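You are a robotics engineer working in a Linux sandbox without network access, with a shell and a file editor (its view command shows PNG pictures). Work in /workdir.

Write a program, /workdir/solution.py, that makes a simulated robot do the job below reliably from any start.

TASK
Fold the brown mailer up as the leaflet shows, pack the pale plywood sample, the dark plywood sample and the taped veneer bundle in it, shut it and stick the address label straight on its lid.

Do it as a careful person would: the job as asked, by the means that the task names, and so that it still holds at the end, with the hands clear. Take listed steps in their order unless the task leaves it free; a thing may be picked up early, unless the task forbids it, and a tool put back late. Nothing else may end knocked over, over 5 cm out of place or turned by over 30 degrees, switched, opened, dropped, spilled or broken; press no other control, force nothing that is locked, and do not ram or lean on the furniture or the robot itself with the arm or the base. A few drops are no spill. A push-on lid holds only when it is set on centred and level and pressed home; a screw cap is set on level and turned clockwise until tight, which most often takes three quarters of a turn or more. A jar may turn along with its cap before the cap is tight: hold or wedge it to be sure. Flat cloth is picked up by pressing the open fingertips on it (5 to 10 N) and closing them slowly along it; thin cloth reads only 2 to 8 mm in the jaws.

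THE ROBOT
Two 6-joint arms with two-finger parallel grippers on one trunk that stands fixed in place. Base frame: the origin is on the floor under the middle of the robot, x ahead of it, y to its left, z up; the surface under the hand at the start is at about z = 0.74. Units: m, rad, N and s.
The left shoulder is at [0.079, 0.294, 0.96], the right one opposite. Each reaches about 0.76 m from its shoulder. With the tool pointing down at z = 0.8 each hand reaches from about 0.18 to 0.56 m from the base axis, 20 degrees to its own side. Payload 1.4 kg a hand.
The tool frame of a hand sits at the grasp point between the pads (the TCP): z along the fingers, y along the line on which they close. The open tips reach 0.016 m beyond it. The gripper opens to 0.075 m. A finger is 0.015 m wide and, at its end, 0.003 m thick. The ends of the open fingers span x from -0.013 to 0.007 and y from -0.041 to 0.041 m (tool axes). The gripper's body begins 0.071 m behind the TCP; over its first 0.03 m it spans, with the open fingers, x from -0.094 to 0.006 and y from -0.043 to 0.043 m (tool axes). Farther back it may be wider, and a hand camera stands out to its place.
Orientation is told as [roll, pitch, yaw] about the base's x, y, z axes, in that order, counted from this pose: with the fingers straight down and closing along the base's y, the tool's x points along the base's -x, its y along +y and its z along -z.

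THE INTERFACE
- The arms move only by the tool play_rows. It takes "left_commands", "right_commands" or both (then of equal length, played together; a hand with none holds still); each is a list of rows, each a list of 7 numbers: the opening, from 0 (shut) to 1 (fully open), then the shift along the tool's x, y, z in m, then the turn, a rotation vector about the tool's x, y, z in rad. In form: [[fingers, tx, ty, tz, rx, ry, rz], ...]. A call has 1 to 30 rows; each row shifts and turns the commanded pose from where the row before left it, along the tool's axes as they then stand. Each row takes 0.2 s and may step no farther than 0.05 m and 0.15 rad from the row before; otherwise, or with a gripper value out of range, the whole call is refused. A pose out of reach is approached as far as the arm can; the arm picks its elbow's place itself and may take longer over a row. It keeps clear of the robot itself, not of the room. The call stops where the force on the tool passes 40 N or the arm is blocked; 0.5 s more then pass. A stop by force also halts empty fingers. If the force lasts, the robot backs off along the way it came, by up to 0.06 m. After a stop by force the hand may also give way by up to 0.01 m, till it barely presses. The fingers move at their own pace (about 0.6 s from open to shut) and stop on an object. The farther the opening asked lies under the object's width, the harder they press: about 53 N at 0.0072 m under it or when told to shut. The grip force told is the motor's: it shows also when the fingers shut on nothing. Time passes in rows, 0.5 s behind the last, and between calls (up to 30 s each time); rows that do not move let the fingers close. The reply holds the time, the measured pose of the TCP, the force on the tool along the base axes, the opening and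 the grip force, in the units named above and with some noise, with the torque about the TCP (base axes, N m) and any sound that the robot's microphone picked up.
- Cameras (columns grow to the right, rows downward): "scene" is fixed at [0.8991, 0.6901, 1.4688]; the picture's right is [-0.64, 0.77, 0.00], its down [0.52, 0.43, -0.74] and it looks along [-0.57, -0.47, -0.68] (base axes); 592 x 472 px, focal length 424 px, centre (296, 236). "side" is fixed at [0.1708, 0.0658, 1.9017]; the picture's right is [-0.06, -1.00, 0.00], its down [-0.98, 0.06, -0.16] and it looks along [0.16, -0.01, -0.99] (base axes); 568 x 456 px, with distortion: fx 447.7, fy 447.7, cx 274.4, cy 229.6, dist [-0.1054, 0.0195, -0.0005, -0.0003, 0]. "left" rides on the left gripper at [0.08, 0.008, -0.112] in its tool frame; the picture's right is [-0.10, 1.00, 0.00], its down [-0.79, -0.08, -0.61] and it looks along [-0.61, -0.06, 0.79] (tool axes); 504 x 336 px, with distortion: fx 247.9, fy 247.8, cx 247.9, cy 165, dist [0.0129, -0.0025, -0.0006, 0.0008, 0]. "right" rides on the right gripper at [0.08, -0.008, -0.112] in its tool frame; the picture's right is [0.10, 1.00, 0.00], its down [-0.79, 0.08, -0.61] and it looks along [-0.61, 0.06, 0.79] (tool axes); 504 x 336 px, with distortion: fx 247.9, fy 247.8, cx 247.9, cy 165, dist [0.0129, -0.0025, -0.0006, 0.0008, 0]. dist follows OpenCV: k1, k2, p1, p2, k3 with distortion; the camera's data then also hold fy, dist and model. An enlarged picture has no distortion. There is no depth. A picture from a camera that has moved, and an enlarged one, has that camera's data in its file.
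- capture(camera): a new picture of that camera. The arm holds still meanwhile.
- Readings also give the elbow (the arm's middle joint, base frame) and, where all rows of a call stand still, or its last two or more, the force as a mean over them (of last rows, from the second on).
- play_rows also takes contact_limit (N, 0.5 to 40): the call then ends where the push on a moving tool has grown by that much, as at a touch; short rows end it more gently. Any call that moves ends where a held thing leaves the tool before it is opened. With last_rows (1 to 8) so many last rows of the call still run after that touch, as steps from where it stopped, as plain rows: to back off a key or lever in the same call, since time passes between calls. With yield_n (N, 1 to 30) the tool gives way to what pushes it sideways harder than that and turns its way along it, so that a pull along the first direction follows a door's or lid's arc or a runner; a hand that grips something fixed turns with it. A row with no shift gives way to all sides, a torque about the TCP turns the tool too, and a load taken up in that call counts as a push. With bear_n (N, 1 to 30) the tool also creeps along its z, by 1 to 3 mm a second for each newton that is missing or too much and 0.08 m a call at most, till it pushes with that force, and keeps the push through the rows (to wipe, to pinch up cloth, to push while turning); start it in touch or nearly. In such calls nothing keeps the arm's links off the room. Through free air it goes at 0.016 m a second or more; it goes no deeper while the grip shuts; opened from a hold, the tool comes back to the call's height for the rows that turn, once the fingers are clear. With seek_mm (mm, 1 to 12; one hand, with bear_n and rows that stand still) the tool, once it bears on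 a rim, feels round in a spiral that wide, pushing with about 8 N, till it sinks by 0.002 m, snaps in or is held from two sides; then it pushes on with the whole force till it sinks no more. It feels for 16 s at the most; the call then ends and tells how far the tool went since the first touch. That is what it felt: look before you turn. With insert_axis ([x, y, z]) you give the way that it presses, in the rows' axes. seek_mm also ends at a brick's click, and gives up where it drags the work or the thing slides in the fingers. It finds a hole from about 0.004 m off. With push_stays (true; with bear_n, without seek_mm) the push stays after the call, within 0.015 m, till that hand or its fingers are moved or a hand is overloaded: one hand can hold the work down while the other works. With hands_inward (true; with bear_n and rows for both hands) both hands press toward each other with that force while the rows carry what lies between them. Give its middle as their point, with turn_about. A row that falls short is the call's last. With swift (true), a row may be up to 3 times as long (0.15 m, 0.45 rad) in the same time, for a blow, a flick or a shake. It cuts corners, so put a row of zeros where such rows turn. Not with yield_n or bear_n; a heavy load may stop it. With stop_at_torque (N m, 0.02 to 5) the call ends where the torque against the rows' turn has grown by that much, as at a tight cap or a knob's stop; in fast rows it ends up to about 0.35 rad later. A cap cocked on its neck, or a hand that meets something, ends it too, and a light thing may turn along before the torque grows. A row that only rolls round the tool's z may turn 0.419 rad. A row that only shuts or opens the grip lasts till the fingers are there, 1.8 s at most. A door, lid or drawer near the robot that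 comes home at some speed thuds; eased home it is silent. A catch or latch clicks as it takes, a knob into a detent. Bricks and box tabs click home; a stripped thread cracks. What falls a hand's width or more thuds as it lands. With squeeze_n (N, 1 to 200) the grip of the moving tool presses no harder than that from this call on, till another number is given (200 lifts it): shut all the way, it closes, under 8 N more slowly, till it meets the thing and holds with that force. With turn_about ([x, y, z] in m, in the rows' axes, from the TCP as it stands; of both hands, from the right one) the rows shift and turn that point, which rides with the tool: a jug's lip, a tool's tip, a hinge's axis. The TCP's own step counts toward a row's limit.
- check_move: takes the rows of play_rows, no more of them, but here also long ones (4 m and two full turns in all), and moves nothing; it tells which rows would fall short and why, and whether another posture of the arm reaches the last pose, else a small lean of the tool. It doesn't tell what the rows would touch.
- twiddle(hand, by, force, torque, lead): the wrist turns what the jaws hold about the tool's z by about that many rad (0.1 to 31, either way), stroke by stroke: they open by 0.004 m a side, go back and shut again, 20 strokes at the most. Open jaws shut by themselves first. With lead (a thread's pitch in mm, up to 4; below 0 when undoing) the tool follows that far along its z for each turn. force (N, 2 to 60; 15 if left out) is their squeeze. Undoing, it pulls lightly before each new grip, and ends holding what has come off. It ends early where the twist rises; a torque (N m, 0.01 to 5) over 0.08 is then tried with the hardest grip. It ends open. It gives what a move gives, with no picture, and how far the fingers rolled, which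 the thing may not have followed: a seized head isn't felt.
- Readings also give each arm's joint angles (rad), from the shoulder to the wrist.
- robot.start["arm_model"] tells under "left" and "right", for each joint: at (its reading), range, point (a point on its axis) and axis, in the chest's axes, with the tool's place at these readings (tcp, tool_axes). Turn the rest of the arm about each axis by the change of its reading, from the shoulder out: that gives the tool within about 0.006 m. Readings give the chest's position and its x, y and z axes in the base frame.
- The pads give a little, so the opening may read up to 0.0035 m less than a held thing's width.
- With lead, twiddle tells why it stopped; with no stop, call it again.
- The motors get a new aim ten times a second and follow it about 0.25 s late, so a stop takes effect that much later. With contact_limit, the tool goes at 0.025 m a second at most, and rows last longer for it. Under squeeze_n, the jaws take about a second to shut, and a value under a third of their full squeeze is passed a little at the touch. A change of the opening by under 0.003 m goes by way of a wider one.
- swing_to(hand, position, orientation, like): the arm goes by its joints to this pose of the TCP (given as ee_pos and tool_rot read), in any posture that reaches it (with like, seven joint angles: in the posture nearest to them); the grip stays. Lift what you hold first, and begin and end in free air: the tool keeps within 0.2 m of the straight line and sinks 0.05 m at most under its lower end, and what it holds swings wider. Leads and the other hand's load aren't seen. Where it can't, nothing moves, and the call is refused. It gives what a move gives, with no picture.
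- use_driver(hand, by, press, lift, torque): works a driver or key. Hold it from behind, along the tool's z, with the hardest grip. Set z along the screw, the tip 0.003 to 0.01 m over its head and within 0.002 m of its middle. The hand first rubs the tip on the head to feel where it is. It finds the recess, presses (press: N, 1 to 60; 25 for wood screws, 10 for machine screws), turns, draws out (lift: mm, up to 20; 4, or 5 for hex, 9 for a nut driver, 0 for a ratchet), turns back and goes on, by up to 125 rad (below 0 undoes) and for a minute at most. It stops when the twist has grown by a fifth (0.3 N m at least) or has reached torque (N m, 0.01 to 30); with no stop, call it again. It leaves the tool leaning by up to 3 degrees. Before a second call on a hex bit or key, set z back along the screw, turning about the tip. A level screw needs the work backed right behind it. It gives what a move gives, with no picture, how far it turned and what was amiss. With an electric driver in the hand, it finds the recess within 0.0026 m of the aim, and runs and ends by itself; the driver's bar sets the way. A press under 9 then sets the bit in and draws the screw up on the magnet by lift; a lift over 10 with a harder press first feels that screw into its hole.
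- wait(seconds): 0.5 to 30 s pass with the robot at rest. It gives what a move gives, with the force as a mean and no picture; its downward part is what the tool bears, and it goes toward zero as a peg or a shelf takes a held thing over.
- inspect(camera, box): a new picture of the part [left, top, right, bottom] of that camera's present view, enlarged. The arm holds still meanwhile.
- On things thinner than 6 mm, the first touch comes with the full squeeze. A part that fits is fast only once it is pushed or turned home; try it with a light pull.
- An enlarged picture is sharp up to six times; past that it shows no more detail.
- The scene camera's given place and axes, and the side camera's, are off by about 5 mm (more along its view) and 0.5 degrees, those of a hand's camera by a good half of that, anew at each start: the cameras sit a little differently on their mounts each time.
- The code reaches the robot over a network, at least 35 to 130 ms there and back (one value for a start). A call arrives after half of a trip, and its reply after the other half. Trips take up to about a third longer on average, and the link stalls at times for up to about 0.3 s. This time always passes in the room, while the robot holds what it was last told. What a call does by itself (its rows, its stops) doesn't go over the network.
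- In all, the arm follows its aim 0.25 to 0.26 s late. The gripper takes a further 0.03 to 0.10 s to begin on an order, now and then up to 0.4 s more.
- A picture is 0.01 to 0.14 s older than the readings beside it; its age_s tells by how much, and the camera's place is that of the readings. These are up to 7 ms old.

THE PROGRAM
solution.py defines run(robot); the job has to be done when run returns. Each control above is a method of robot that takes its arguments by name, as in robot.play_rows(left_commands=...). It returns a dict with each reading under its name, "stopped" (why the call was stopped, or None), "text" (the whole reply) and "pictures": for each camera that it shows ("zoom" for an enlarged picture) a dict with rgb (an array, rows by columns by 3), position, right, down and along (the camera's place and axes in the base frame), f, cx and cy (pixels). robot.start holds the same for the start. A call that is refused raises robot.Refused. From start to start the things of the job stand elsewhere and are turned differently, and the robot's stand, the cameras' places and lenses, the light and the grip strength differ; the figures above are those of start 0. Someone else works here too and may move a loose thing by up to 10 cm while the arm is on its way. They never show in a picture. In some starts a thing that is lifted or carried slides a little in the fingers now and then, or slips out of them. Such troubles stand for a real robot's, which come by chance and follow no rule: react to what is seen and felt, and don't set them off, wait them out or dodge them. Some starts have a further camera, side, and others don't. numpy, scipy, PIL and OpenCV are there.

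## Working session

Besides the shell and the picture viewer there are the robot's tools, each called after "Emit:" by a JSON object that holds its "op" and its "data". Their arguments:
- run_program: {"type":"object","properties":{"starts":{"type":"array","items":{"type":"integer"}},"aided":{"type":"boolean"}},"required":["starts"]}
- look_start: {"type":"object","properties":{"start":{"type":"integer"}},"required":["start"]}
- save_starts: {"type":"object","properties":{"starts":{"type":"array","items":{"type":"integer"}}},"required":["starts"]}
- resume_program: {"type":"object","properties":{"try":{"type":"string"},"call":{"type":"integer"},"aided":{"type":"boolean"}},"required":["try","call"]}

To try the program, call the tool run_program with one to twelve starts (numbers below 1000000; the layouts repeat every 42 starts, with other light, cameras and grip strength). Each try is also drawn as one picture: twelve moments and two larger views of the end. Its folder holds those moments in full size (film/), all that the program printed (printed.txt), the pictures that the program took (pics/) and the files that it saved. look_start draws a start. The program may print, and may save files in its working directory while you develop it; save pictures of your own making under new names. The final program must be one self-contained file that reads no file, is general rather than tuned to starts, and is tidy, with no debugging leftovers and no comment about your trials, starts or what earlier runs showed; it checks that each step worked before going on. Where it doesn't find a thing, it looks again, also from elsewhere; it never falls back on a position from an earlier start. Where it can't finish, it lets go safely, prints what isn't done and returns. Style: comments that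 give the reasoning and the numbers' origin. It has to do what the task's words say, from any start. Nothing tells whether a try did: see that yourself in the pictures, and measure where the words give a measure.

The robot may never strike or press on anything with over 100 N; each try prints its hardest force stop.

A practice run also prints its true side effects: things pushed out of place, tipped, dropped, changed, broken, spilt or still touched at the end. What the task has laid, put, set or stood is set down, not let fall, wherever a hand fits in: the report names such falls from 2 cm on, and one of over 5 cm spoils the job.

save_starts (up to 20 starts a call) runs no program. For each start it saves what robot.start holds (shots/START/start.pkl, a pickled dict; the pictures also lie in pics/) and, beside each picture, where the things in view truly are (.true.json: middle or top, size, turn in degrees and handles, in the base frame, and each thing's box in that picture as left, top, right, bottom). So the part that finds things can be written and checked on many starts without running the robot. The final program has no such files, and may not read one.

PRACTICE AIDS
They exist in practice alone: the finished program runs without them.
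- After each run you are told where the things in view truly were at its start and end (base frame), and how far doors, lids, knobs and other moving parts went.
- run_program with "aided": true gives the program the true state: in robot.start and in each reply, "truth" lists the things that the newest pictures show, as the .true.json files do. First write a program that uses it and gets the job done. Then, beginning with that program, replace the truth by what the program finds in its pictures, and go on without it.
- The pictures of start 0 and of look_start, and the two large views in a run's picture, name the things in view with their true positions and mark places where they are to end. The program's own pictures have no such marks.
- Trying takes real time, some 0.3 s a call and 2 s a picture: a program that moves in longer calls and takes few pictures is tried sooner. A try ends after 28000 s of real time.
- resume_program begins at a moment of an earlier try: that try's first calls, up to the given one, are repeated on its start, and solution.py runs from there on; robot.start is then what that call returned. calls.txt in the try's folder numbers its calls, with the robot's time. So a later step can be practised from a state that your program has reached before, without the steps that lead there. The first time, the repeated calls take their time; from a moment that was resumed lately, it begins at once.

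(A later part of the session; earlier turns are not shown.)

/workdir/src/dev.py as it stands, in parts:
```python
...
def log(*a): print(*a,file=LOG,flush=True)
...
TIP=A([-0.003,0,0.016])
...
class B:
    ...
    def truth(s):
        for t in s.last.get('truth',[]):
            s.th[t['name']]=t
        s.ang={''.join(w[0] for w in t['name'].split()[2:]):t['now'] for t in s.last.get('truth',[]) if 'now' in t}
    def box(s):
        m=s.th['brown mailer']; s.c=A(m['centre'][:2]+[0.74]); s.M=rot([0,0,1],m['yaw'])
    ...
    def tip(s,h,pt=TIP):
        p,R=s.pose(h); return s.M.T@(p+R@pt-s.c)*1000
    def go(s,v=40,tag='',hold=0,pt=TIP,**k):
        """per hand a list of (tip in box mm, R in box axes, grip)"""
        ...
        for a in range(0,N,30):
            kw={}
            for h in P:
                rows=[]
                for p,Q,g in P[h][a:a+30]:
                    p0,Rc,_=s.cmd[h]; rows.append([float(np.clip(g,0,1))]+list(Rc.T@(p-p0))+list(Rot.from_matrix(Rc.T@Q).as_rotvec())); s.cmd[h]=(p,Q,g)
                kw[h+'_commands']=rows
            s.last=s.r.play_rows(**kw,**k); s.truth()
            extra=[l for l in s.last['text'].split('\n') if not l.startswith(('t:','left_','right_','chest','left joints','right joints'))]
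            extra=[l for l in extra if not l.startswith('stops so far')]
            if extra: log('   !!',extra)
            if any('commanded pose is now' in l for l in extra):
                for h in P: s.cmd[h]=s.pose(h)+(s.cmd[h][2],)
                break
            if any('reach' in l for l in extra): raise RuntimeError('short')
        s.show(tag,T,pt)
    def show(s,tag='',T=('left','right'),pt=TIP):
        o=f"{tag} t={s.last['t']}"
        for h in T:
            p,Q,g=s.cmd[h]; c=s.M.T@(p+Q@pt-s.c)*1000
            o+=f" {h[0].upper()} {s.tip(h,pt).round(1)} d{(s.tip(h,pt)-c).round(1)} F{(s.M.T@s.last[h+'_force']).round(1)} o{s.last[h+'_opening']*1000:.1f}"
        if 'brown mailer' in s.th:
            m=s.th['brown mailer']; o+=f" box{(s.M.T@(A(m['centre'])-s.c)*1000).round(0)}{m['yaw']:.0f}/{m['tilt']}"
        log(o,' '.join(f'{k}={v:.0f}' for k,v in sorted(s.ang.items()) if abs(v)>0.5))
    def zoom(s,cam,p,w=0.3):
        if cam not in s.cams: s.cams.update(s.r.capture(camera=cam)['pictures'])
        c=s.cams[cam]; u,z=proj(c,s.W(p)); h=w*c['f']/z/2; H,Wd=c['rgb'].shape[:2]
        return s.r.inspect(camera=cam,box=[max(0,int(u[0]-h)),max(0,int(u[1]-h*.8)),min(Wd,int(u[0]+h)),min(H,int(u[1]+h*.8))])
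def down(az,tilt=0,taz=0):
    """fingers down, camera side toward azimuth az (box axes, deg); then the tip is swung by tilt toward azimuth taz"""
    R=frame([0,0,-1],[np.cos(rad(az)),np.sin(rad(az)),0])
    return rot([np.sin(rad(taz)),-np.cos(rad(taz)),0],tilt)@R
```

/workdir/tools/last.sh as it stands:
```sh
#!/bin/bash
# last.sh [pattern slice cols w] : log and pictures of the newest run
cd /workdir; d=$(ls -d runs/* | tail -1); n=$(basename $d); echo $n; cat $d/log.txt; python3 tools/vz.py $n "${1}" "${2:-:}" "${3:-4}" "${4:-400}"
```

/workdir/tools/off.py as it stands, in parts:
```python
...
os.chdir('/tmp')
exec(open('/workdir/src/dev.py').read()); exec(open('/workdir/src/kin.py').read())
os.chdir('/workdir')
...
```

View /workdir/view/s.png

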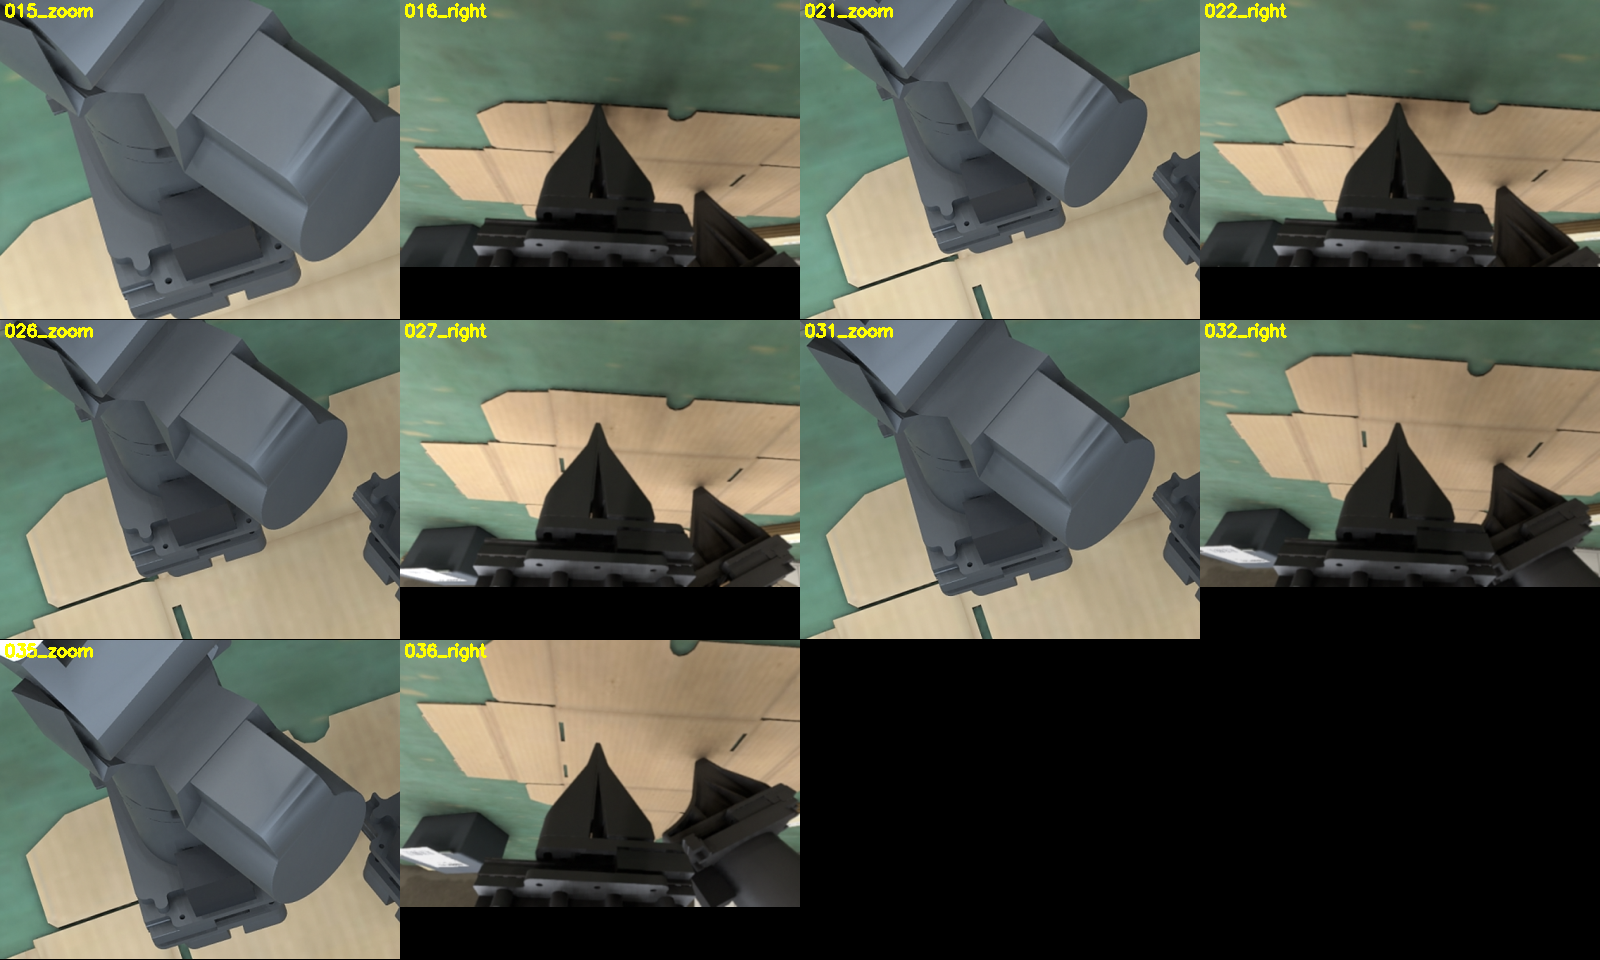

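```bash
cd /workdir; cat > src/x1.py <<'E'
def run(robot):
    b=B(robot); b.box()
    L=down(200,25,20)
    b.go(right=([60,-140,120],down(0,15,90),0),left=([-70,0,100],L,0),tag='above')
    b.go(left=[([-60,-10,25],L,0),([-60,-10,-22],L,0)],v=15,tag='hold')
    for name,tilt,g,push in (('A',15,0,24),('D',15,0.6,24),('D',30,0.6,18)):
        Rr=down(0,tilt,90); pt=TIP+A([0,-g*0.0375,0])*(1 if Rr[1,1]>0 else -1)
        log(name,tilt,pt)
        b.go(right=([60,-138,25],Rr,g),pt=pt,tag='above')
        b.go(right=([60,-138,-3],Rr,g),pt=pt,v=6,tag='touch')
        z0=b.tip('right',pt)[2]
        for y in (-125,-125+push/2,-125+push):
            b.go(right=([60,y,z0-2],Rr,g),pt=pt,v=3,tag=f'y{y}')
        robot.capture(camera='right')
        for z in (3,8,14,22):
            b.go(right=([60,y,z0+z],Rr,g),pt=pt,v=3,tag=f'z{z}')
        robot.capture(camera='right')
        if b.ang.get('fw',0)>5: break
    else: return
    for a in (30,45,60,75,90):
        r=48
        b.go(right=([60,-61.5-r*np.cos(rad(a)),z0+r*np.sin(rad(a))],Rr,g),pt=pt,v=4,tag=f'a{a}')
        if a in(30,60,90): b.zoom('side',[60,-100,20],0.2); robot.capture(camera='right')
    b.go(right=([60,-150,70],Rr,g),pt=pt,v=10,tag='back')
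    for i in range(3): b.last=robot.wait(seconds=3); b.truth(); b.show()
E
cat src/dev.py src/x1.py > solution.py
```

```text
(no output)
```

Emit:
{"op": "run_program", "data": {"starts": [41], "aided": true}}

```text
start 41: the program ran to its end; ended at 39 s after 35 calls; force stops 0; side effects: sample box is still touched; picture: runs/012_start41/film.png
truly, at the start (base frame, m): brown mailer middle [0.462, -0.021, 0.741], turned -88.0 degrees; pale plywood sample middle [0.571, 0.234, 0.749], turned 124.0 degrees; brown mailer inside top [0.466, -0.02, 0.743], turned -88.0 degrees; dark plywood sample middle [0.401, 0.331, 0.749], turned 1.0 degrees; taped veneer bundle middle [0.371, -0.337, 0.749], turned 48.0 degrees; address label middle [0.66, -0.33, 0.815], turned -74.0 degrees; brown mailer left front ear middle [0.367, 0.104, 0.741], turned to -0.0 degrees (shut 90.0, open 0.0); brown mailer front wall middle [0.369, -0.023, 0.741], turned to 0.0 degrees (shut 90.0, open 0.0); brown mailer left outer wall middle [0.458, 0.114, 0.741], turned to 0.0 degrees (shut 90.0, open 0.0); brown mailer left wall top middle [0.457, 0.149, 0.741], turned to 0.0 degrees (shut 90.0, open 0.0); brown mailer left inner wall middle [0.456, 0.184, 0.741], turned to 0.0 degrees (shut 90.0, open 0.0); brown mailer right front ear middle [0.374, -0.15, 0.741], turned to -0.0 degrees (shut 90.0, open 0.0); brown mailer left back ear middle [0.55, 0.109, 0.741], turned to 0.0 degrees (shut 90.0, open 0.0); brown mailer right outer wall middle [0.466, -0.155, 0.741], turned to 0.0 degrees (shut 90.0, open 0.0); brown mailer right wall top middle [0.467, -0.19, 0.741], turned to 0.0 degrees (shut 90.0, open 0.0); brown mailer right inner wall middle [0.468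, -0.225, 0.741], turned to 0.0 degrees (shut 90.0, open 0.0)
truly, at the end (base frame, m): brown mailer middle [0.472, -0.024, 0.741], turned -85.0 degrees; pale plywood sample middle [0.571, 0.234, 0.749], turned 124.0 degrees; brown mailer inside top [0.476, -0.024, 0.743], turned -85.0 degrees; dark plywood sample middle [0.401, 0.331, 0.749], turned 1.0 degrees; taped veneer bundle middle [0.371, -0.337, 0.749], turned 48.0 degrees; address label middle [0.66, -0.33, 0.815], turned -74.0 degrees; brown mailer left outer wall middle [0.461, 0.111, 0.741], turned to 0.0 degrees (shut 90.0, open 0.0); brown mailer front wall middle [0.38, -0.031, 0.742], turned to 0.1 degrees (shut 90.0, open 0.0); brown mailer right front ear middle [0.391, -0.158, 0.742], turned to 0.0 degrees (shut 90.0, open 0.0); brown mailer left wall top middle [0.459, 0.145, 0.742], turned to -0.0 degrees (shut 90.0, open 0.0); brown mailer left front ear middle [0.371, 0.096, 0.742], turned to 0.0 degrees (shut 90.0, open 0.0); brown mailer left back ear middle [0.553, 0.11, 0.742], turned to 0.0 degrees (shut 90.0, open 0.0); brown mailer back wall middle [0.565, -0.016, 0.741], turned to 0.0 degrees (shut 90.0, open 0.0); brown mailer left inner wall middle [0.456, 0.18, 0.742], turned to -0.0 degrees (shut 90.0, open 0.0); brown mailer right outer wall middle [0.483, -0.158, 0.741], turned to 0.0 degrees (shut 90.0, open 0.0); brown mailer right wall top middle [0.486, -0.193, 0.742], turned to 0.0 degrees (shut 90.0, open 0.0)
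truly, parts that move: brown mailer left front ear turns from 90 (shut) to 0 (open) degrees: -0 at the start, -0 to -0 on the way, 0 at the end; brown mailer front wall turns from 90 (shut) to 0 (open) degrees: 0 at the start, 0 to 0.1 on the way, 0.1 at the end; brown mailer left outer wall turns from 90 (shut) to 0 (open) degrees: 0 at the start, 0 to 0 on the way, 0 at the end; brown mailer left wall top turns from 90 (shut) to 0 (open) degrees: 0 at the start, 0 to 0 on the way, -0 at the end; brown mailer left inner wall turns from 90 (shut) to 0 (open) degrees: 0 at the start, 0 to 0 on the way, -0 at the end; brown mailer right front ear turns from 90 (shut) to 0 (open) degrees: -0 at the start, -0 to -0 on the way, 0 at the end; brown mailer left back ear turns from 90 (shut) to 0 (open) degrees: 0 at the start, 0 to 0 on the way, 0 at the end; brown mailer right outer wall turns from 90 (shut) to 0 (open) degrees: 0 at the start, 0 to 0 on the way, 0 at the end
```

```bash
/workdir/tools/last.sh
```

```text
012_start41
above t=3.2 L [-70.5  -1.4 102.5] d[-0.5 -1.4  2.5] F[0.2 0.2 0.2] o0.0 R [  58.8 -139.5  124.2] d[-1.2  0.5  4.2] F[-0.5  0.1  0. ] o0.0 box[0. 0. 1.]-88/0 
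hold t=5.7 L [-59.6  -6.    7.3] d[ 0.4  4.  29.3] F[-4.1 -3.8 11.7] o0.0 box[0. 0. 1.]-88/0 
A 15 [-0.003  0.     0.016]
above t=6.9 R [  56.3 -137.    29.5] d[-3.7  1.   4.5] F[ 0.7 -1.5  0.7] o0.0 box[0. 0. 1.]-88/0 
touch t=8.5 R [  56.6 -137.3    2. ] d[-3.4  0.7  5. ] F[-0.4 -1.4  4.8] o0.0 box[0. 0. 1.]-88/0 
y-125 t=10.1 R [  58.3 -129.9    2.7] d[-1.7 -4.9  2.8] F[ 1.7 -1.5  1.4] o0.0 box[0. 0. 1.]-88/0 
y-113.0 t=11.5 R [  59.4 -124.8    1.9] d[ -0.6 -11.8   1.9] F[ 0.2 -4.2  3.5] o0.0 box[0. 0. 1.]-88/0 
y-101 t=12.8 R [  60.  -123.1    1.5] d[  0.  -22.1   1.5] F[ 0.5 -5.7  5.3] o0.0 box[0. 1. 1.]-88/0 
z3 t=13.9 R [  62.6 -116.8    2.6] d[  2.6 -15.8  -2.3] F[ 0.7 -2.1  0.6] o0.0 box[2. 6. 2.]-87/0 
z8 t=14.9 R [  61.7 -114.2    3.7] d[  1.7 -13.2  -6.3] F[ 0.2 -2.  -0.1] o0.0 box[2. 8. 1.]-86/0 
z14 t=15.9 R [  63.5 -112.4    6.3] d[  3.5 -11.4  -9.7] F[-0.5  0.1 -0.6] o0.0 box[2. 8. 1.]-86/0 
z22 t=17.1 R [  59.9 -106.4   16.6] d[-0.1 -5.4 -7.4] F[ 0.3  0.7 -0.4] o0.0 box[2. 8. 1.]-86/0 
D 15 [-0.003  0.022  0.016]
above t=17.9 R [  58.8 -136.9   21.6] d[-1.2  1.1 -3.4] F[-2.4  2.4 -0.9] o44.7 box[2. 8. 1.]-86/0 
touch t=19.5 R [  57.1 -135.8    2.1] d[-2.9  2.2  5.1] F[-0.4 -2.   4.2] o44.7 box[2. 8. 1.]-86/0 
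y-125 t=21.1 R [  59.8 -128.1    2.4] d[-0.2 -3.1  2.2] F[ 1.1 -1.  -0.3] o44.7 box[2. 8. 1.]-86/0 
y-113.0 t=22.4 R [  60.  -116.9    2.1] d[-0.  -3.9  1.9] F[ 1.2 -0.7  0.9] o44.7 box[2. 8. 1.]-86/0 
y-101 t=23.8 R [  60.6 -110.9    1.9] d[ 0.6 -9.9  1.7] F[ 1.  -2.9  1.8] o44.8 box[3. 9. 1.]-86/0 
z3 t=24.9 R [  60.5 -110.8    2.9] d[ 0.5 -9.8 -2.3] F[ 0.5 -2.8 -0.6] o44.8 box[ 3. 10.  1.]-86/0 
z8 t=25.8 R [  61.  -110.8    4. ] d[ 1.  -9.8 -6.1] F[-0.2 -1.4 -0.3] o44.8 box[ 3. 10.  1.]-86/0 
z14 t=26.8 R [  61.6 -107.4    8.9] d[ 1.6 -6.4 -7.3] F[-0.7 -0.5 -1. ] o44.7 box[ 3. 10.  1.]-86/0 
z22 t=28.0 R [  60.3 -105.7   17.2] d[ 0.3 -4.7 -7. ] F[-0.2 -0.2 -0.8] o44.7 box[ 3. 10.  1.]-86/0 
D 30 [-0.003  0.022  0.016]
above t=29.2 R [  60.  -138.4   21.3] d[ 0.  -0.4 -3.7] F[-0.1  0.3 -0.9] o44.7 box[ 3. 10.  1.]-86/0 
touch t=30.7 R [  57.4 -136.     3.8] d[-2.6  2.   6.8] F[ 0.5 -1.4  4.8] o44.7 box[ 3. 10.  1.]-86/0 
y-125 t=32.3 R [  60.  -125.9    5.7] d[ 0.  -0.9  4. ] F[ 0.9 -2.1  0.8] o44.7 box[ 3. 10.  1.]-86/0 
y-116.0 t=33.5 R [  61.9 -118.1    3.6] d[ 1.9 -2.1  1.9] F[ 2.  -1.9  1.8] o44.7 box[ 3. 10.  1.]-86/0 
y-107 t=34.7 R [  61.3 -110.8    3.7] d[ 1.3 -3.8  1.9] F[ 1.9 -2.3  2.1] o44.8 box[ 3. 10.  1.]-85/0 
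z3 t=35.7 R [  61.4 -110.8    4.2] d[ 1.4 -3.8 -2.6] F[-0.8 -0.6 -0.3] o44.8 box[ 3. 10.  1.]-85/0 
z8 t=36.7 R [  62.7 -110.6    5.7] d[ 2.7 -3.6 -6.1] F[-0.8  0.7 -1.5] o44.7 box[ 3. 10.  1.]-85/0 
z14 t=37.6 R [  62.2 -110.1   11.5] d[ 2.2 -3.1 -6.2] F[-1.  -0.2 -2.6] o44.7 box[ 3. 10.  1.]-85/0 
z22 t=38.8 R [  62.2 -110.    20.2] d[ 2.2 -3.  -5.5] F[-0.6 -0.1 -1.9] o44.7 box[ 3. 10.  1.]-85/0 
6
```

View /workdir/view/s.png

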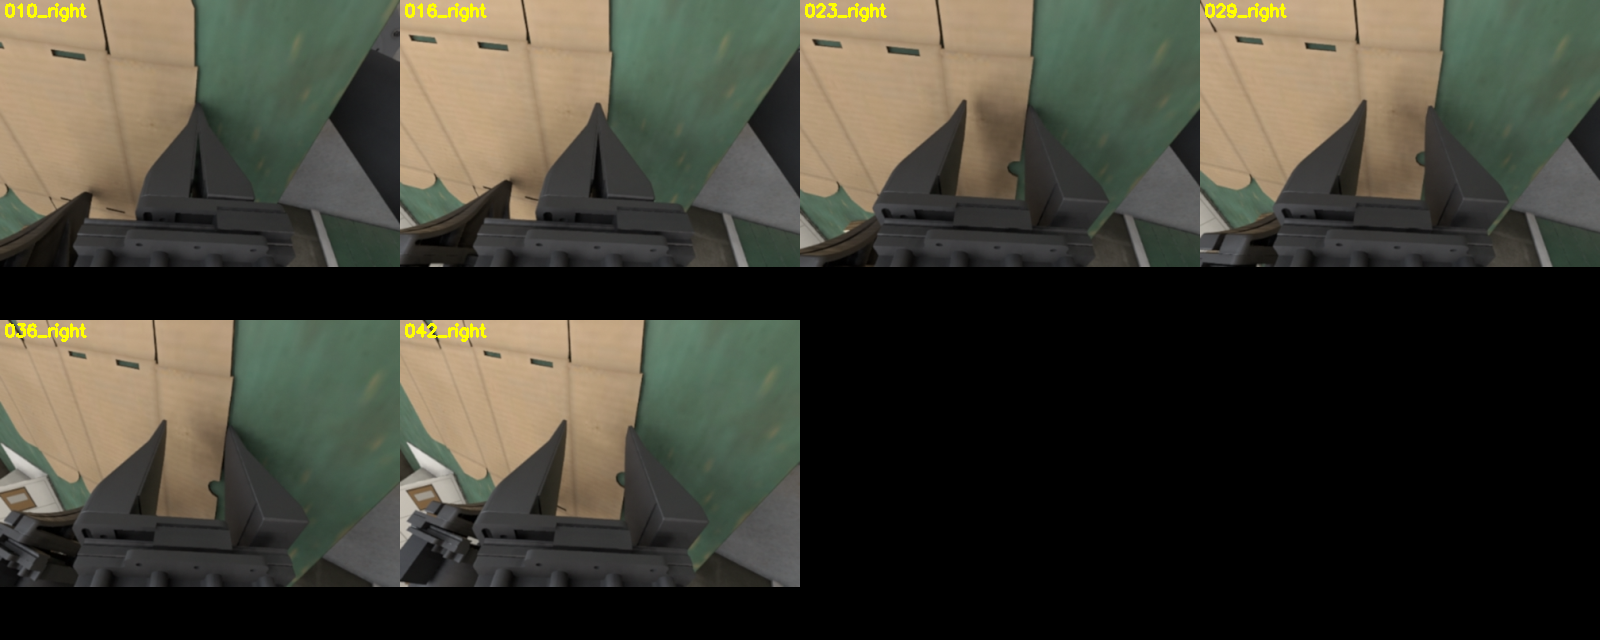

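```bash
cd /workdir; cat > src/x1.py <<'E'
def run(robot):
    b=B(robot); b.box()
    L=down(200,40,15)
    b.go(right=([40,-140,120],down(0,15,90),0),left=([0,30,100],L,0),tag='above')
    b.go(left=[([40,30,25],L,0),([40,30,0],L,0),([45,30,-30],L,0)],v=15,tag='hold')
    for name,tilt,g,push in (('D',20,0.4,45),('D',35,0.4,40),('A',25,0,45)):
        Rr=down(0,tilt,90); pt=TIP+A([0,-g*0.0375,0])*(1 if Rr[1,1]>0 else -1)
        log(name,tilt,pt)
        b.go(right=([40,-134,25],Rr,g),pt=pt,tag='above')
        b.go(right=([40,-134,-3],Rr,g),pt=pt,v=6,tag='touch')
        z0=b.tip('right',pt)[2]
        for y,dz in ((-125,-2),(-125+push/2,-2),(-125+push,-2)):
            b.go(right=([40,y,z0+dz],Rr,g),pt=pt,v=3,tag=f'y{y}')
        robot.capture(camera='right')
        for z in (3,8,14,20,28):
            b.go(right=([40,y,z0+z],Rr,g),pt=pt,v=3,tag=f'z{z}')
        robot.capture(camera='right')
        if b.ang.get('fw',0)>5: break
    else: return
    for a in (30,45,60,75,90):
        r=40
        b.go(right=([40,-61.5-r*np.cos(rad(a)),z0+r*np.sin(rad(a))],Rr,g),pt=pt,v=4,tag=f'a{a}')
        if a in(30,60,90): b.zoom('side',[60,-100,20],0.2); robot.capture(camera='right')
    b.go(right=([40,-150,70],Rr,g),pt=pt,v=10,tag='back')
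    for i in range(3): b.last=robot.wait(seconds=3); b.truth(); b.show()
E
cat src/dev.py src/x1.py > solution.py
```

```text
(no output)
```

Emit:
{"op": "run_program", "data": {"starts": [41], "aided": true}}

```text
start 41: the program ran to its end; ended at 49 s after 38 calls; force stops 2, the hardest at 41 N; side effects: none; picture: runs/013_start41/film.png
truly, at the start (base frame, m): brown mailer middle [0.462, -0.021, 0.741], turned -88.0 degrees; pale plywood sample middle [0.571, 0.234, 0.749], turned 124.0 degrees; brown mailer inside top [0.466, -0.02, 0.743], turned -88.0 degrees; dark plywood sample middle [0.401, 0.331, 0.749], turned 1.0 degrees; taped veneer bundle middle [0.371, -0.337, 0.749], turned 48.0 degrees; address label middle [0.66, -0.33, 0.815], turned -74.0 degrees; brown mailer left front ear middle [0.367, 0.104, 0.741], turned to -0.0 degrees (shut 90.0, open 0.0); brown mailer front wall middle [0.369, -0.023, 0.741], turned to 0.0 degrees (shut 90.0, open 0.0); brown mailer left outer wall middle [0.458, 0.114, 0.741], turned to 0.0 degrees (shut 90.0, open 0.0); brown mailer left wall top middle [0.457, 0.149, 0.741], turned to 0.0 degrees (shut 90.0, open 0.0); brown mailer left inner wall middle [0.456, 0.184, 0.741], turned to 0.0 degrees (shut 90.0, open 0.0); brown mailer right front ear middle [0.374, -0.15, 0.741], turned to -0.0 degrees (shut 90.0, open 0.0); brown mailer left back ear middle [0.55, 0.109, 0.741], turned to 0.0 degrees (shut 90.0, open 0.0); brown mailer right outer wall middle [0.466, -0.155, 0.741], turned to 0.0 degrees (shut 90.0, open 0.0); brown mailer right wall top middle [0.467, -0.19, 0.741], turned to 0.0 degrees (shut 90.0, open 0.0); brown mailer right inner wall middle [0.468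, -0.225, 0.741], turned to 0.0 degrees (shut 90.0, open 0.0)
truly, at the end (base frame, m): brown mailer middle [0.496, -0.037, 0.742], turned -86.0 degrees; pale plywood sample middle [0.571, 0.234, 0.749], turned 124.0 degrees; brown mailer inside top [0.5, -0.037, 0.743], turned -86.0 degrees; dark plywood sample middle [0.401, 0.331, 0.749], turned 1.0 degrees; taped veneer bundle middle [0.371, -0.337, 0.749], turned 48.0 degrees; address label middle [0.66, -0.33, 0.815], turned -74.0 degrees; brown mailer front wall middle [0.403, -0.042, 0.742], turned to -0.0 degrees (shut 90.0, open 0.0); brown mailer back wall middle [0.589, -0.031, 0.741], turned to 0.0 degrees (shut 90.0, open 0.0); brown mailer right outer wall middle [0.504, -0.172, 0.742], turned to 0.0 degrees (shut 90.0, open 0.0); brown mailer right front ear middle [0.412, -0.17, 0.742], turned to 0.0 degrees (shut 90.0, open 0.0); brown mailer right back ear middle [0.595, -0.158, 0.742], turned to 0.0 degrees (shut 90.0, open 0.0); brown mailer right wall top middle [0.506, -0.206, 0.742], turned to -0.0 degrees (shut 90.0, open 0.0); brown mailer left front ear middle [0.396, 0.085, 0.742], turned to 0.0 degrees (shut 90.0, open 0.0); brown mailer left outer wall middle [0.488, 0.098, 0.742], turned to -0.0 degrees (shut 90.0, open 0.0); brown mailer lid middle [0.68, -0.025, 0.742], turned to 0.0 degrees (shut 90.0, open 0.0); brown mailer left back ear middle [0.58, 0.096, 0.742], turned to 0.0 degrees (shut 90.0, open 0.0)
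truly, parts that move: brown mailer left front ear turns from 90 (shut) to 0 (open) degrees: -0 at the start, -0 to -0 on the way, 0 at the end; brown mailer front wall turns from 90 (shut) to 0 (open) degrees: 0 at the start, 0 to 0 on the way, -0 at the end; brown mailer left outer wall turns from 90 (shut) to 0 (open) degrees: 0 at the start, 0 to 0 on the way, -0 at the end; brown mailer left wall top turns from 90 (shut) to 0 (open) degrees: 0 at the start, 0 to 0 on the way, 0 at the end; brown mailer left inner wall turns from 90 (shut) to 0 (open) degrees: 0 at the start, 0 to 0 on the way, 0 at the end; brown mailer right front ear turns from 90 (shut) to 0 (open) degrees: -0 at the start, -0 to -0 on the way, 0 at the end; brown mailer left back ear turns from 90 (shut) to 0 (open) degrees: 0 at the start, 0 to 0 on the way, 0 at the end; brown mailer right outer wall turns from 90 (shut) to 0 (open) degrees: 0 at the start, 0 to 0 on the way, 0 at the end
```

```bash
/workdir/tools/last.sh
```

```text
013_start41
above t=3.0 L [ -2.   27.  101.5] d[-2.  -3.   1.5] F[-1.6 -2.9  0.1] o0.0 R [  38.9 -139.2  123.5] d[-1.1  0.8  3.5] F[-0.2 -0.2  0. ] o0.0 box[0. 0. 1.]-88/0 
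hold t=5.8 L [55.6 48.9 13.9] d[10.6 18.9 43.9] F[-5.  -4.2  8.7] o0.0 box[14. 13.  1.]-88/0 
D 20 [-0.003  0.015  0.016]
above t=6.9 R [  36.6 -134.5   28.7] d[-3.4 -0.5  3.7] F[ 0.6 -0.4  1.4] o30.6 box[14. 13.  1.]-88/0 
touch t=8.5 R [  35.6 -133.8    3.3] d[-4.4  0.2  6.3] F[-0.2 -1.5  5.7] o30.6 box[14. 13.  1.]-88/0 
y-125 t=9.9 R [  38.5 -126.1    5. ] d[-1.5 -1.1  3.7] F[ 1.1 -2.1  1.8] o30.6 box[14. 13.  1.]-88/0 
y-102.5 t=12.1 R [  39.6 -108.3    3.1] d[-0.4 -5.8  1.8] F[ 0.5 -2.   2.2] o30.6 box[16. 14.  1.]-88/0 
y-80 t=14.2 R [  39.8 -108.1    3.1] d[ -0.2 -28.1   1.8] F[ 1.2 -2.9  1.9] o30.5 box[16. 14.  1.]-88/0 
z3 t=15.3 R [  39.8 -108.1    3.1] d[ -0.2 -28.1  -3.2] F[ 1.3 -1.7  2. ] o30.5 box[16. 14.  1.]-88/0 
z8 t=16.3 R [  39.8 -108.     3.1] d[ -0.2 -28.   -8.2] F[ 0.5 -2.5  2.5] o30.5 box[16. 14.  1.]-88/0 
z14 t=17.2 R [  39.8 -108.     3.1] d[ -0.2 -28.  -14.2] F[ 1.8 -2.6  2.4] o30.5 box[16. 14.  1.]-88/0 
z20 t=18.2 R [  39.8 -107.9    3.1] d[ -0.2 -27.9 -20.2] F[ 0.7 -2.5  2.3] o30.5 box[16. 14.  1.]-88/0 
z28 t=19.4 R [  39.8 -107.9    3.1] d[ -0.2 -27.9 -28.2] F[ 1.2 -3.3  1.8] o30.5 box[16. 15.  1.]-88/0 
D 35 [-0.003  0.015  0.016]
above t=20.4 R [  31.9 -140.     5. ] d[ -8.1  -6.  -20. ] F[-1.1  2.5  1.2] o30.5 box[16. 15.  1.]-88/0 
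touch t=22.0 R [  32.8 -139.6    2.6] d[-7.2 -5.6  5.6] F[ 1.9 -9.5 20.4] o30.1 box[16. 15.  1.]-88/0 
y-125 t=23.4 R [  33.5 -138.6    2.9] d[ -6.5 -13.6   2.3] F[  0.6 -12.7  20. ] o30.2 box[16. 15.  1.]-88/0 
y-105.0 t=25.4 R [  34.6 -137.     2.7] d[ -5.4 -32.    2.1] F[ -0.6 -21.3  28.6] o30.3 box[17. 15.  1.]-88/0 
   !! ['stopped in row 3 (right hand): the force on the tool passed its limit at 41 N (the readings are from after the stop); the commanded pose is now the measured one']
y-85 t=26.4 R [  40.3 -137.1    6.2] d[0. 0. 0.] F[-0.2 -0.4  0.9] o30.7 box[17. 15.  2.]-88/0 
   !! ['stopped in row 11 (right hand): the force on the tool passed its limit at 40 N (the readings are from after the stop); the commanded pose is now the measured one']
z3 t=29.1 R [  36.8 -126.8    5.6] d[0. 0. 0.] F[ 0.2  1.5 -2.1] o30.5 box[17. 15.  2.]-88/0 
z8 t=32.7 R [ 38.9 -88.9  12. ] d[-1.1 -3.9  1.4] F[ 0.9 -0.4 -0.8] o30.5 box[17. 15.  2.]-88/0 
z14 t=33.7 R [ 42.3 -90.9  11.3] d[ 2.3 -5.9 -5.3] F[-0.9  0.1 -1.3] o30.5 box[17. 15.  2.]-88/0 
z20 t=34.7 R [ 42.2 -90.6  17.8] d[ 2.2 -5.6 -4.8] F[ 0.3 -0.3 -1.8] o30.5 box[17. 15.  2.]-88/0 
z28 t=35.8 R [ 42.4 -90.7  23.9] d[ 2.4 -5.7 -6.7] F[-0.5 -0.4 -1.5] o30.5 box[17. 15.  2.]-88/0 
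A 25 [-0.003  0.     0.016]
above t=36.9 R [  41.4 -134.6   22.7] d[ 1.4 -0.6 -2.3] F[-2.5  2.1 -1.9] o0.0 box[17. 15.  2.]-88/0 
touch t=38.5 R [  39.5 -134.4    3.3] d[-0.5 -0.4  6.3] F[ 1.  -0.4  4.6] o0.0 box[17. 15.  2.]-88/0 
y-125 t=39.8 R [  40.9 -130.     3.9] d[ 0.9 -5.   2.6] F[ 0.5 -1.2  0.5] o0.0 box[17. 15.  2.]-88/0 
y-102.5 t=42.0 R [  40.6 -111.5    3.5] d[ 0.6 -9.   2.2] F[ 2.2 -3.   3.3] o0.0 box[17. 15.  2.]-88/0 
y-80 t=44.2 R [ 39.5 -96.3   3.1] d[ -0.5 -16.3   1.8] F[ 1.  -5.9  5.1] o0.0 box[16. 28.  2.]-87/0 
z3 t=45.2 R [ 39.4 -96.1   3.5] d[ -0.6 -16.1  -2.8] F[ 0.1 -4.5  1.8] o0.0 box[16. 28.  2.]-87/0 
z8 t=46.2 R [ 40.8 -92.1   4.6] d[  0.8 -12.1  -6.8] F[-0.  -0.6  0.1] o0.0 box[17. 32.  2.]-87/0 
z14 t=47.2 R [ 40.7 -90.2   7.9] d[  0.7 -10.2  -9.4] F[ 0.3 -0.9 -1.1] o0.0 box[17. 33.  2.]-86/0 
z20 t=48.1 R [ 39.6 -88.6  14.8] d[-0.4 -8.6 -8.5] F[-0.6  0.7 -1.5] o0.0 box[17. 33.  2.]-86/0 
z28 t=49.3 R [ 39.7 -88.   22.2] d[-0.3 -8.  -9.1] F[-0.8  1.6 -2.2] o0.0 box[17. 33.  2.]-86/0 
6
```

View /workdir/view/s.png

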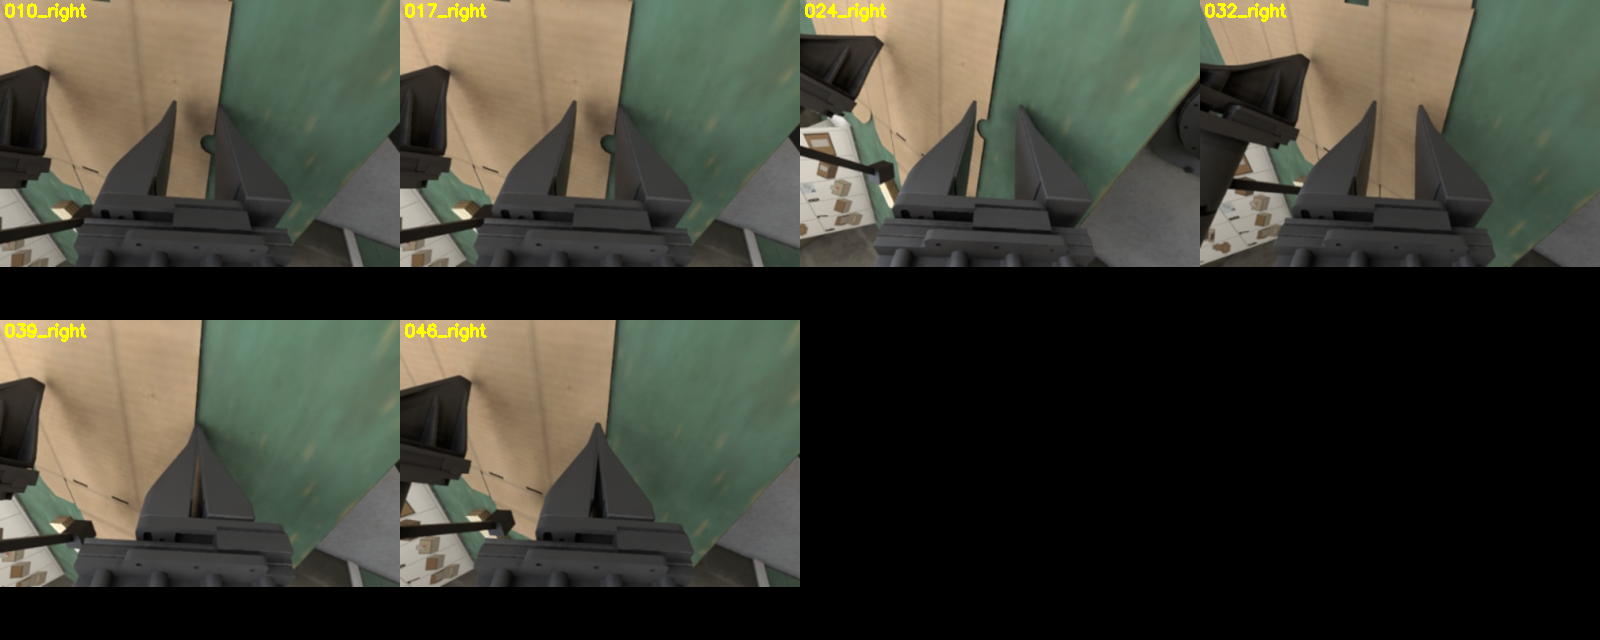

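```bash
cd /workdir; cat runs/013*/calls.txt | head -14; cat > src/x1.py <<'E'
def run(robot):
    b=B(robot); b.box()
    b.go(right=([40,-93,120],down(0),1),left=([-200,-50,200],down(240),0),tag='above')
    pA=TIP+A([0,-0.0375,0])
    for tilt in (2,6,-2):
        Rr=down(0,tilt,90); log('tilt',tilt,Rr[:,1])
        b.box()
        b.go(right=([40,-93,25],Rr,1),tag='above')
        b.go(right=([40,-93,-10],Rr,1),v=6,tag='touch'); log(b.last['right_wrist_torque'],b.last['right_tool_rot'])
        robot.capture(camera='right')
        b.go(right=([40,-93,-10],Rr,0.86),hold=2,squeeze_n=12,tag='close'); log(b.last['right_wrist_torque'],b.last['right_tool_rot'],b.last['right_grasp_force'])
        b.go(right=([40,-93,-10],Rr,0.80),hold=2,tag='close'); log(b.last['right_wrist_torque'],b.last['right_tool_rot'],b.last['right_grasp_force'])
        robot.capture(camera='right')
        pA=TIP+A([0,-0.034,0])
        for t in (5,10,15,20):
            b.go(right=([40,-59,-12],down(0,tilt-t,90),0.78),pt=pA,v=3,tag=f't{t}'); log(b.last['right_wrist_torque'],b.last['right_tool_rot'],b.last['right_grasp_force'])
        robot.capture(camera='right')
        if b.ang.get('fw',0)>5: break
        b.go(right=([40,-59,30],down(0,tilt-t,90),1),pt=pA,v=8)
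    else: return
    for t in (25,30):
        b.go(right=([40,-59,-12],down(0,tilt-t,90),0.7),pt=pA,v=3,tag=f't{t}')
    robot.capture(camera='right')
    b.go(right=([40,-59,-12],down(0,tilt-t,90),1),pt=pA,hold=2,tag='open')
    b.go(right=([40,-59,30],down(0,tilt-t,90),1),pt=pA,v=8)
    for i in range(3): b.last=robot.wait(seconds=3); b.truth(); b.show()
E
python3 - <<'E'
s=open('/workdir/src/dev.py').read()
s=s.replace("extra=[l for l in s.last['text'].split('\\n') if not l.startswith(('t:','left_','right_','chest','left joints','right joints'))]","extra=[l for l in s.last['text'].split('\\n') if len(l)>100 or not l.startswith(('t:','left_','right_','chest','left joints','right joints'))]\n            if s.last['stopped']: log('   STOP',s.last['stopped'])")
open('/workdir/src/dev.py','w').write(s)
E
cat src/dev.py src/x1.py > solution.py
```

```text
1 3.0 s play_rows
2 5.8 s play_rows
3 6.9 s play_rows
4 8.5 s play_rows
5 9.9 s play_rows
6 12.1 s play_rows
7 14.2 s play_rows
8 14.3 s capture
9 15.3 s play_rows
10 16.3 s play_rows
11 17.2 s play_rows
12 18.2 s play_rows
13 19.4 s play_rows
14 19.4 s capture
```

Emit:
{"op": "run_program", "data": {"starts": [41], "aided": true}}

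```text
start 41: the program ran to its end; ended at 42 s after 37 calls; force stops 0; side effects: none; picture: runs/014_start41/film.png
truly, at the start (base frame, m): brown mailer middle [0.462, -0.021, 0.741], turned -88.0 degrees; pale plywood sample middle [0.571, 0.234, 0.749], turned 124.0 degrees; brown mailer inside top [0.466, -0.02, 0.743], turned -88.0 degrees; dark plywood sample middle [0.401, 0.331, 0.749], turned 1.0 degrees; taped veneer bundle middle [0.371, -0.337, 0.749], turned 48.0 degrees; address label middle [0.66, -0.33, 0.815], turned -74.0 degrees; brown mailer left front ear middle [0.367, 0.104, 0.741], turned to -0.0 degrees (shut 90.0, open 0.0); brown mailer front wall middle [0.369, -0.023, 0.741], turned to 0.0 degrees (shut 90.0, open 0.0); brown mailer left outer wall middle [0.458, 0.114, 0.741], turned to 0.0 degrees (shut 90.0, open 0.0); brown mailer left wall top middle [0.457, 0.149, 0.741], turned to 0.0 degrees (shut 90.0, open 0.0); brown mailer left inner wall middle [0.456, 0.184, 0.741], turned to 0.0 degrees (shut 90.0, open 0.0); brown mailer right front ear middle [0.374, -0.15, 0.741], turned to -0.0 degrees (shut 90.0, open 0.0); brown mailer left back ear middle [0.55, 0.109, 0.741], turned to 0.0 degrees (shut 90.0, open 0.0); brown mailer right outer wall middle [0.466, -0.155, 0.741], turned to 0.0 degrees (shut 90.0, open 0.0); brown mailer right wall top middle [0.467, -0.19, 0.741], turned to 0.0 degrees (shut 90.0, open 0.0); brown mailer right inner wall middle [0.468, -0.225, 0.741], turned to 0.0 degrees (shut 90.0, open 0.0)
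truly, at the end (base frame, m): brown mailer middle [0.467, -0.02, 0.742], turned -88.0 degrees; pale plywood sample middle [0.571, 0.234, 0.749], turned 124.0 degrees; brown mailer inside top [0.471, -0.02, 0.743], turned -88.0 degrees; dark plywood sample middle [0.401, 0.331, 0.749], turned 1.0 degrees; taped veneer bundle middle [0.371, -0.337, 0.749], turned 48.0 degrees; address label middle [0.66, -0.33, 0.815], turned -74.0 degrees; brown mailer front wall middle [0.374, -0.023, 0.742], turned to 0.2 degrees (shut 90.0, open 0.0); brown mailer right front ear middle [0.379, -0.15, 0.742], turned to 0.0 degrees (shut 90.0, open 0.0); brown mailer right outer wall middle [0.471, -0.155, 0.742], turned to 0.0 degrees (shut 90.0, open 0.0); brown mailer right wall top middle [0.472, -0.19, 0.742], turned to -0.0 degrees (shut 90.0, open 0.0); brown mailer right inner wall middle [0.473, -0.225, 0.742], turned to -0.0 degrees (shut 90.0, open 0.0); brown mailer left front ear middle [0.372, 0.104, 0.742], turned to 0.0 degrees (shut 90.0, open 0.0); brown mailer back wall middle [0.56, -0.018, 0.742], turned to -0.0 degrees (shut 90.0, open 0.0); brown mailer right back ear middle [0.562, -0.145, 0.742], turned to 0.0 degrees (shut 90.0, open 0.0); brown mailer left outer wall middle [0.463, 0.114, 0.742], turned to 0.0 degrees (shut 90.0, open 0.0); brown mailer left inner wall middle [0.461, 0.184, 0.742], turned to -0.0 degrees (shut 90.0, open 0.0)
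truly, parts that move: brown mailer left front ear turns from 90 (shut) to 0 (open) degrees: -0 at the start, -0 to -0 on the way, 0 at the end; brown mailer front wall turns from 90 (shut) to 0 (open) degrees: 0 at the start, 0 to 0.7 on the way, 0.2 at the end; brown mailer left outer wall turns from 90 (shut) to 0 (open) degrees: 0 at the start, 0 to 0.1 on the way, 0 at the end; brown mailer left wall top turns from 90 (shut) to 0 (open) degrees: 0 at the start, 0 to 0 on the way, 0 at the end; brown mailer left inner wall turns from 90 (shut) to 0 (open) degrees: 0 at the start, 0 to 0 on the way, -0 at the end; brown mailer right front ear turns from 90 (shut) to 0 (open) degrees: -0 at the start, -0 to -0 on the way, 0 at the end; brown mailer left back ear turns from 90 (shut) to 0 (open) degrees: 0 at the start, 0 to 0 on the way, 0 at the end; brown mailer right outer wall turns from 90 (shut) to 0 (open) degrees: 0 at the start, 0 to 0.1 on the way, 0 at the end
```

```bash
/workdir/tools/last.sh
```

```text
014_start41
above t=3.0 L [-199.3  -51.2  201.2] d[ 0.7 -1.2  1.2] F[-1.4 -3.9 -1.5] o0.0 R [ 41.4 -93.9 122.7] d[ 1.4 -0.9  2.7] F[ 2.1 -3.5 -1.3] o75.2 box[0. 0. 1.]-88/0 
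tilt 2 [ 0.    -0.999 -0.035]
above t=4.2 R [ 37.2 -90.7  30.8] d[-2.8  2.3  5.8] F[ 0.2 -0.2  0.9] o75.2 box[0. 0. 1.]-88/0 
touch t=6.0 R [ 37.5 -91.    2.3] d[-2.5  2.  12.3] F[ 1.9 -3.   4.4] o75.1 box[0. 0. 1.]-88/0 
[0.01, -0.09, 0.02] [-0.038, -0.014, 1.604]
close t=8.1 R [ 37.7 -89.8   2.2] d[-2.3  3.2 12.2] F[-0.4 -0.6  6.8] o65.1 box[-1.  2.  2.]-88/0 
[0.06, 0.09, -0.01] [-0.047, -0.009, 1.602] 2.9
close t=10.0 R [ 37.4 -89.7   2.2] d[-2.6  3.3 12.2] F[-0.1  0.7  6.2] o60.3 box[-1.  4.  2.]-88/0 
[0.02, -0.07, 0.0] [-0.047, -0.005, 1.604] 3.2
t5 t=11.6 R [ 38.1 -55.4   3. ] d[-1.9  3.6 15. ] F[-0.4 -2.5  5.6] o60.1 box[-1.  4.  2.]-88/0 
[0.02, -0.15, -0.02] [0.031, 0.007, 1.604] 0.0
t10 t=12.8 R [ 38.6 -56.1   2.7] d[-1.4  2.9 14.7] F[ 1.9 -3.4  5.6] o59.8 box[-1.  4.  2.]-88/0 
[0.02, -0.13, 0.01] [0.117, 0.006, 1.602] 0.1
t15 t=14.1 R [ 38.7 -57.1   2.2] d[-1.3  1.9 14.2] F[ 1.2 -3.2  5.3] o59.4 box[-1.  4.  2.]-88/0 
[-0.01, -0.15, 0.03] [0.211, 0.001, 1.607] 0.2
t20 t=14.9 R [ 39.3 -58.    1.5] d[-0.7  1.  13.5] F[ 1.7 -3.4  4.4] o59.4 box[-1.  4.  2.]-88/0 
[0.0, -0.1, 0.04] [0.302, 0.007, 1.606] 0.0
 t=16.7 R [ 42.  -62.5  23.2] d[ 2.  -3.5 -6.8] F[-1.4  2.3 -1.3] o75.1 box[-1.  4.  2.]-88/0 
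tilt 6 [ 0.    -0.995 -0.105]
above t=18.0 R [ 40.9 -94.2  21.2] d[ 0.9 -1.2 -3.8] F[-2.3  4.  -1.4] o75.1 box[0. 0. 2.]-88/0 
touch t=19.8 R [ 37.9 -90.7   5.2] d[-2.1  2.3 15.2] F[ 0.8 -0.3  7.2] o75.1 box[0. 0. 2.]-88/0 
[0.01, 0.31, -0.03] [-0.11, -0.012, 1.609]
close t=22.6 R [ 38.5 -90.1   5. ] d[-1.5  2.9 15. ] F[ 0.2 -1.   6.8] o69.3 box[0. 0. 2.]-88/0 
[0.06, 0.28, 0.02] [-0.113, -0.009, 1.607] 0.1
close t=23.8 R [ 38.1 -93.2   4.1] d[-1.9 -0.2 14.1] F[ 0.5 -0.7  6.6] o60.2 box[0. 2. 2.]-88/0 
[0.07, 0.27, 0.04] [-0.103, -0.007, 1.609] 0.2
t5 t=25.3 R [ 39.  -57.4   3.5] d[-1.   1.6 15.5] F[ 0.2 -1.3  4.4] o60.1 box[0. 3. 2.]-88/0 
[-0.01, -0.11, 0.01] [-0.037, 0.009, 1.607] 2.0
t10 t=26.6 R [ 39.  -56.9   2.7] d[-1.   2.1 14.7] F[ 1.  -2.1  5.5] o59.4 box[0. 3. 2.]-88/0 fw=1
[-0.03, -0.15, 0.02] [0.047, 0.005, 1.606] 0.1
t15 t=27.4 R [ 39.5 -57.6   2.2] d[-0.5  1.4 14.2] F[ 2.2 -3.6  4.5] o59.4 box[0. 3. 2.]-88/0 fw=1
[-0.03, -0.16, -0.06] [0.134, 0.007, 1.604] 0.2
t20 t=28.1 R [ 39.8 -58.    2.1] d[-0.2  1.  14.1] F[ 2.5 -3.4  2.7] o59.4 box[0. 3. 2.]-88/0 fw=1
[-0.02, -0.09, 0.01] [0.232, 0.005, 1.601] 0.1
 t=30.0 R [ 42.2 -63.   23. ] d[ 2.2 -4.  -7. ] F[-0.2 -0.1  0.2] o74.9 box[0. 3. 2.]-88/0 
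tilt -2 [ 0.    -0.999  0.035]
above t=31.2 R [ 41.8 -94.7  21.9] d[ 1.8 -1.7 -3.1] F[-2.1  2.9 -0.7] o74.9 box[0. 0. 2.]-88/0 
touch t=33.1 R [ 37.6 -90.    4.5] d[-2.4  3.  14.5] F[ 1.5 -0.7  5. ] o74.8 box[0. 0. 1.]-88/0 
[0.05, -0.14, 0.0] [0.024, -0.014, 1.606]
close t=35.8 R [ 37.2 -86.9   4.1] d[-2.8  6.1 14.1] F[-0.  -0.3  3.7] o65.5 box[-0. -1.  2.]-88/0 
[0.02, -0.09, -0.03] [0.01, -0.012, 1.607] 0.0
close t=36.9 R [ 36.7 -85.5   3.7] d[-3.3  7.5 13.7] F[1.  0.6 3.2] o60.1 box[-0. -2.  2.]-88/0 
[0.02, -0.07, 0.02] [0.004, -0.012, 1.608] 0.3
t5 t=38.3 R [ 38.1 -51.4   2.7] d[-1.9  7.6 14.7] F[ 1.2 -0.5  2.9] o57.9 box[-0. -2.  1.]-88/0 
[-0.05, -0.12, -0.01] [0.08, 0.0, 1.606] 0.0
t10 t=39.1 R [ 38.3 -52.1   2.3] d[-1.7  6.9 14.3] F[ 2.2 -2.8  4.7] o57.9 box[-0. -2.  1.]-88/0 
[-0.02, -0.12, -0.01] [0.171, 0.004, 1.606] 0.0
t15 t=39.8 R [ 38.9 -52.4   2.4] d[-1.1  6.6 14.4] F[ 1.3 -2.1  2.8] o57.9 box[-0. -2.  1.]-88/0 
[-0.02, -0.11, -0.04] [0.256, 0.0, 1.606] 0.1
t20 t=40.6 R [ 39.1 -52.4   2.1] d[-0.9  6.6 14.1] F[ 2.  -2.6  4.2] o57.9 box[-0. -2.  1.]-88/0 
[0.02, -0.11, -0.02] [0.349, 0.004, 1.608] 0.0
 t=42.5 R [ 41.5 -60.7  22.2] d[ 1.5 -1.7 -7.8] F[-2.1  3.2 -0.6] o74.7 box[-0. -2.  2.]-88/0 
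9
```

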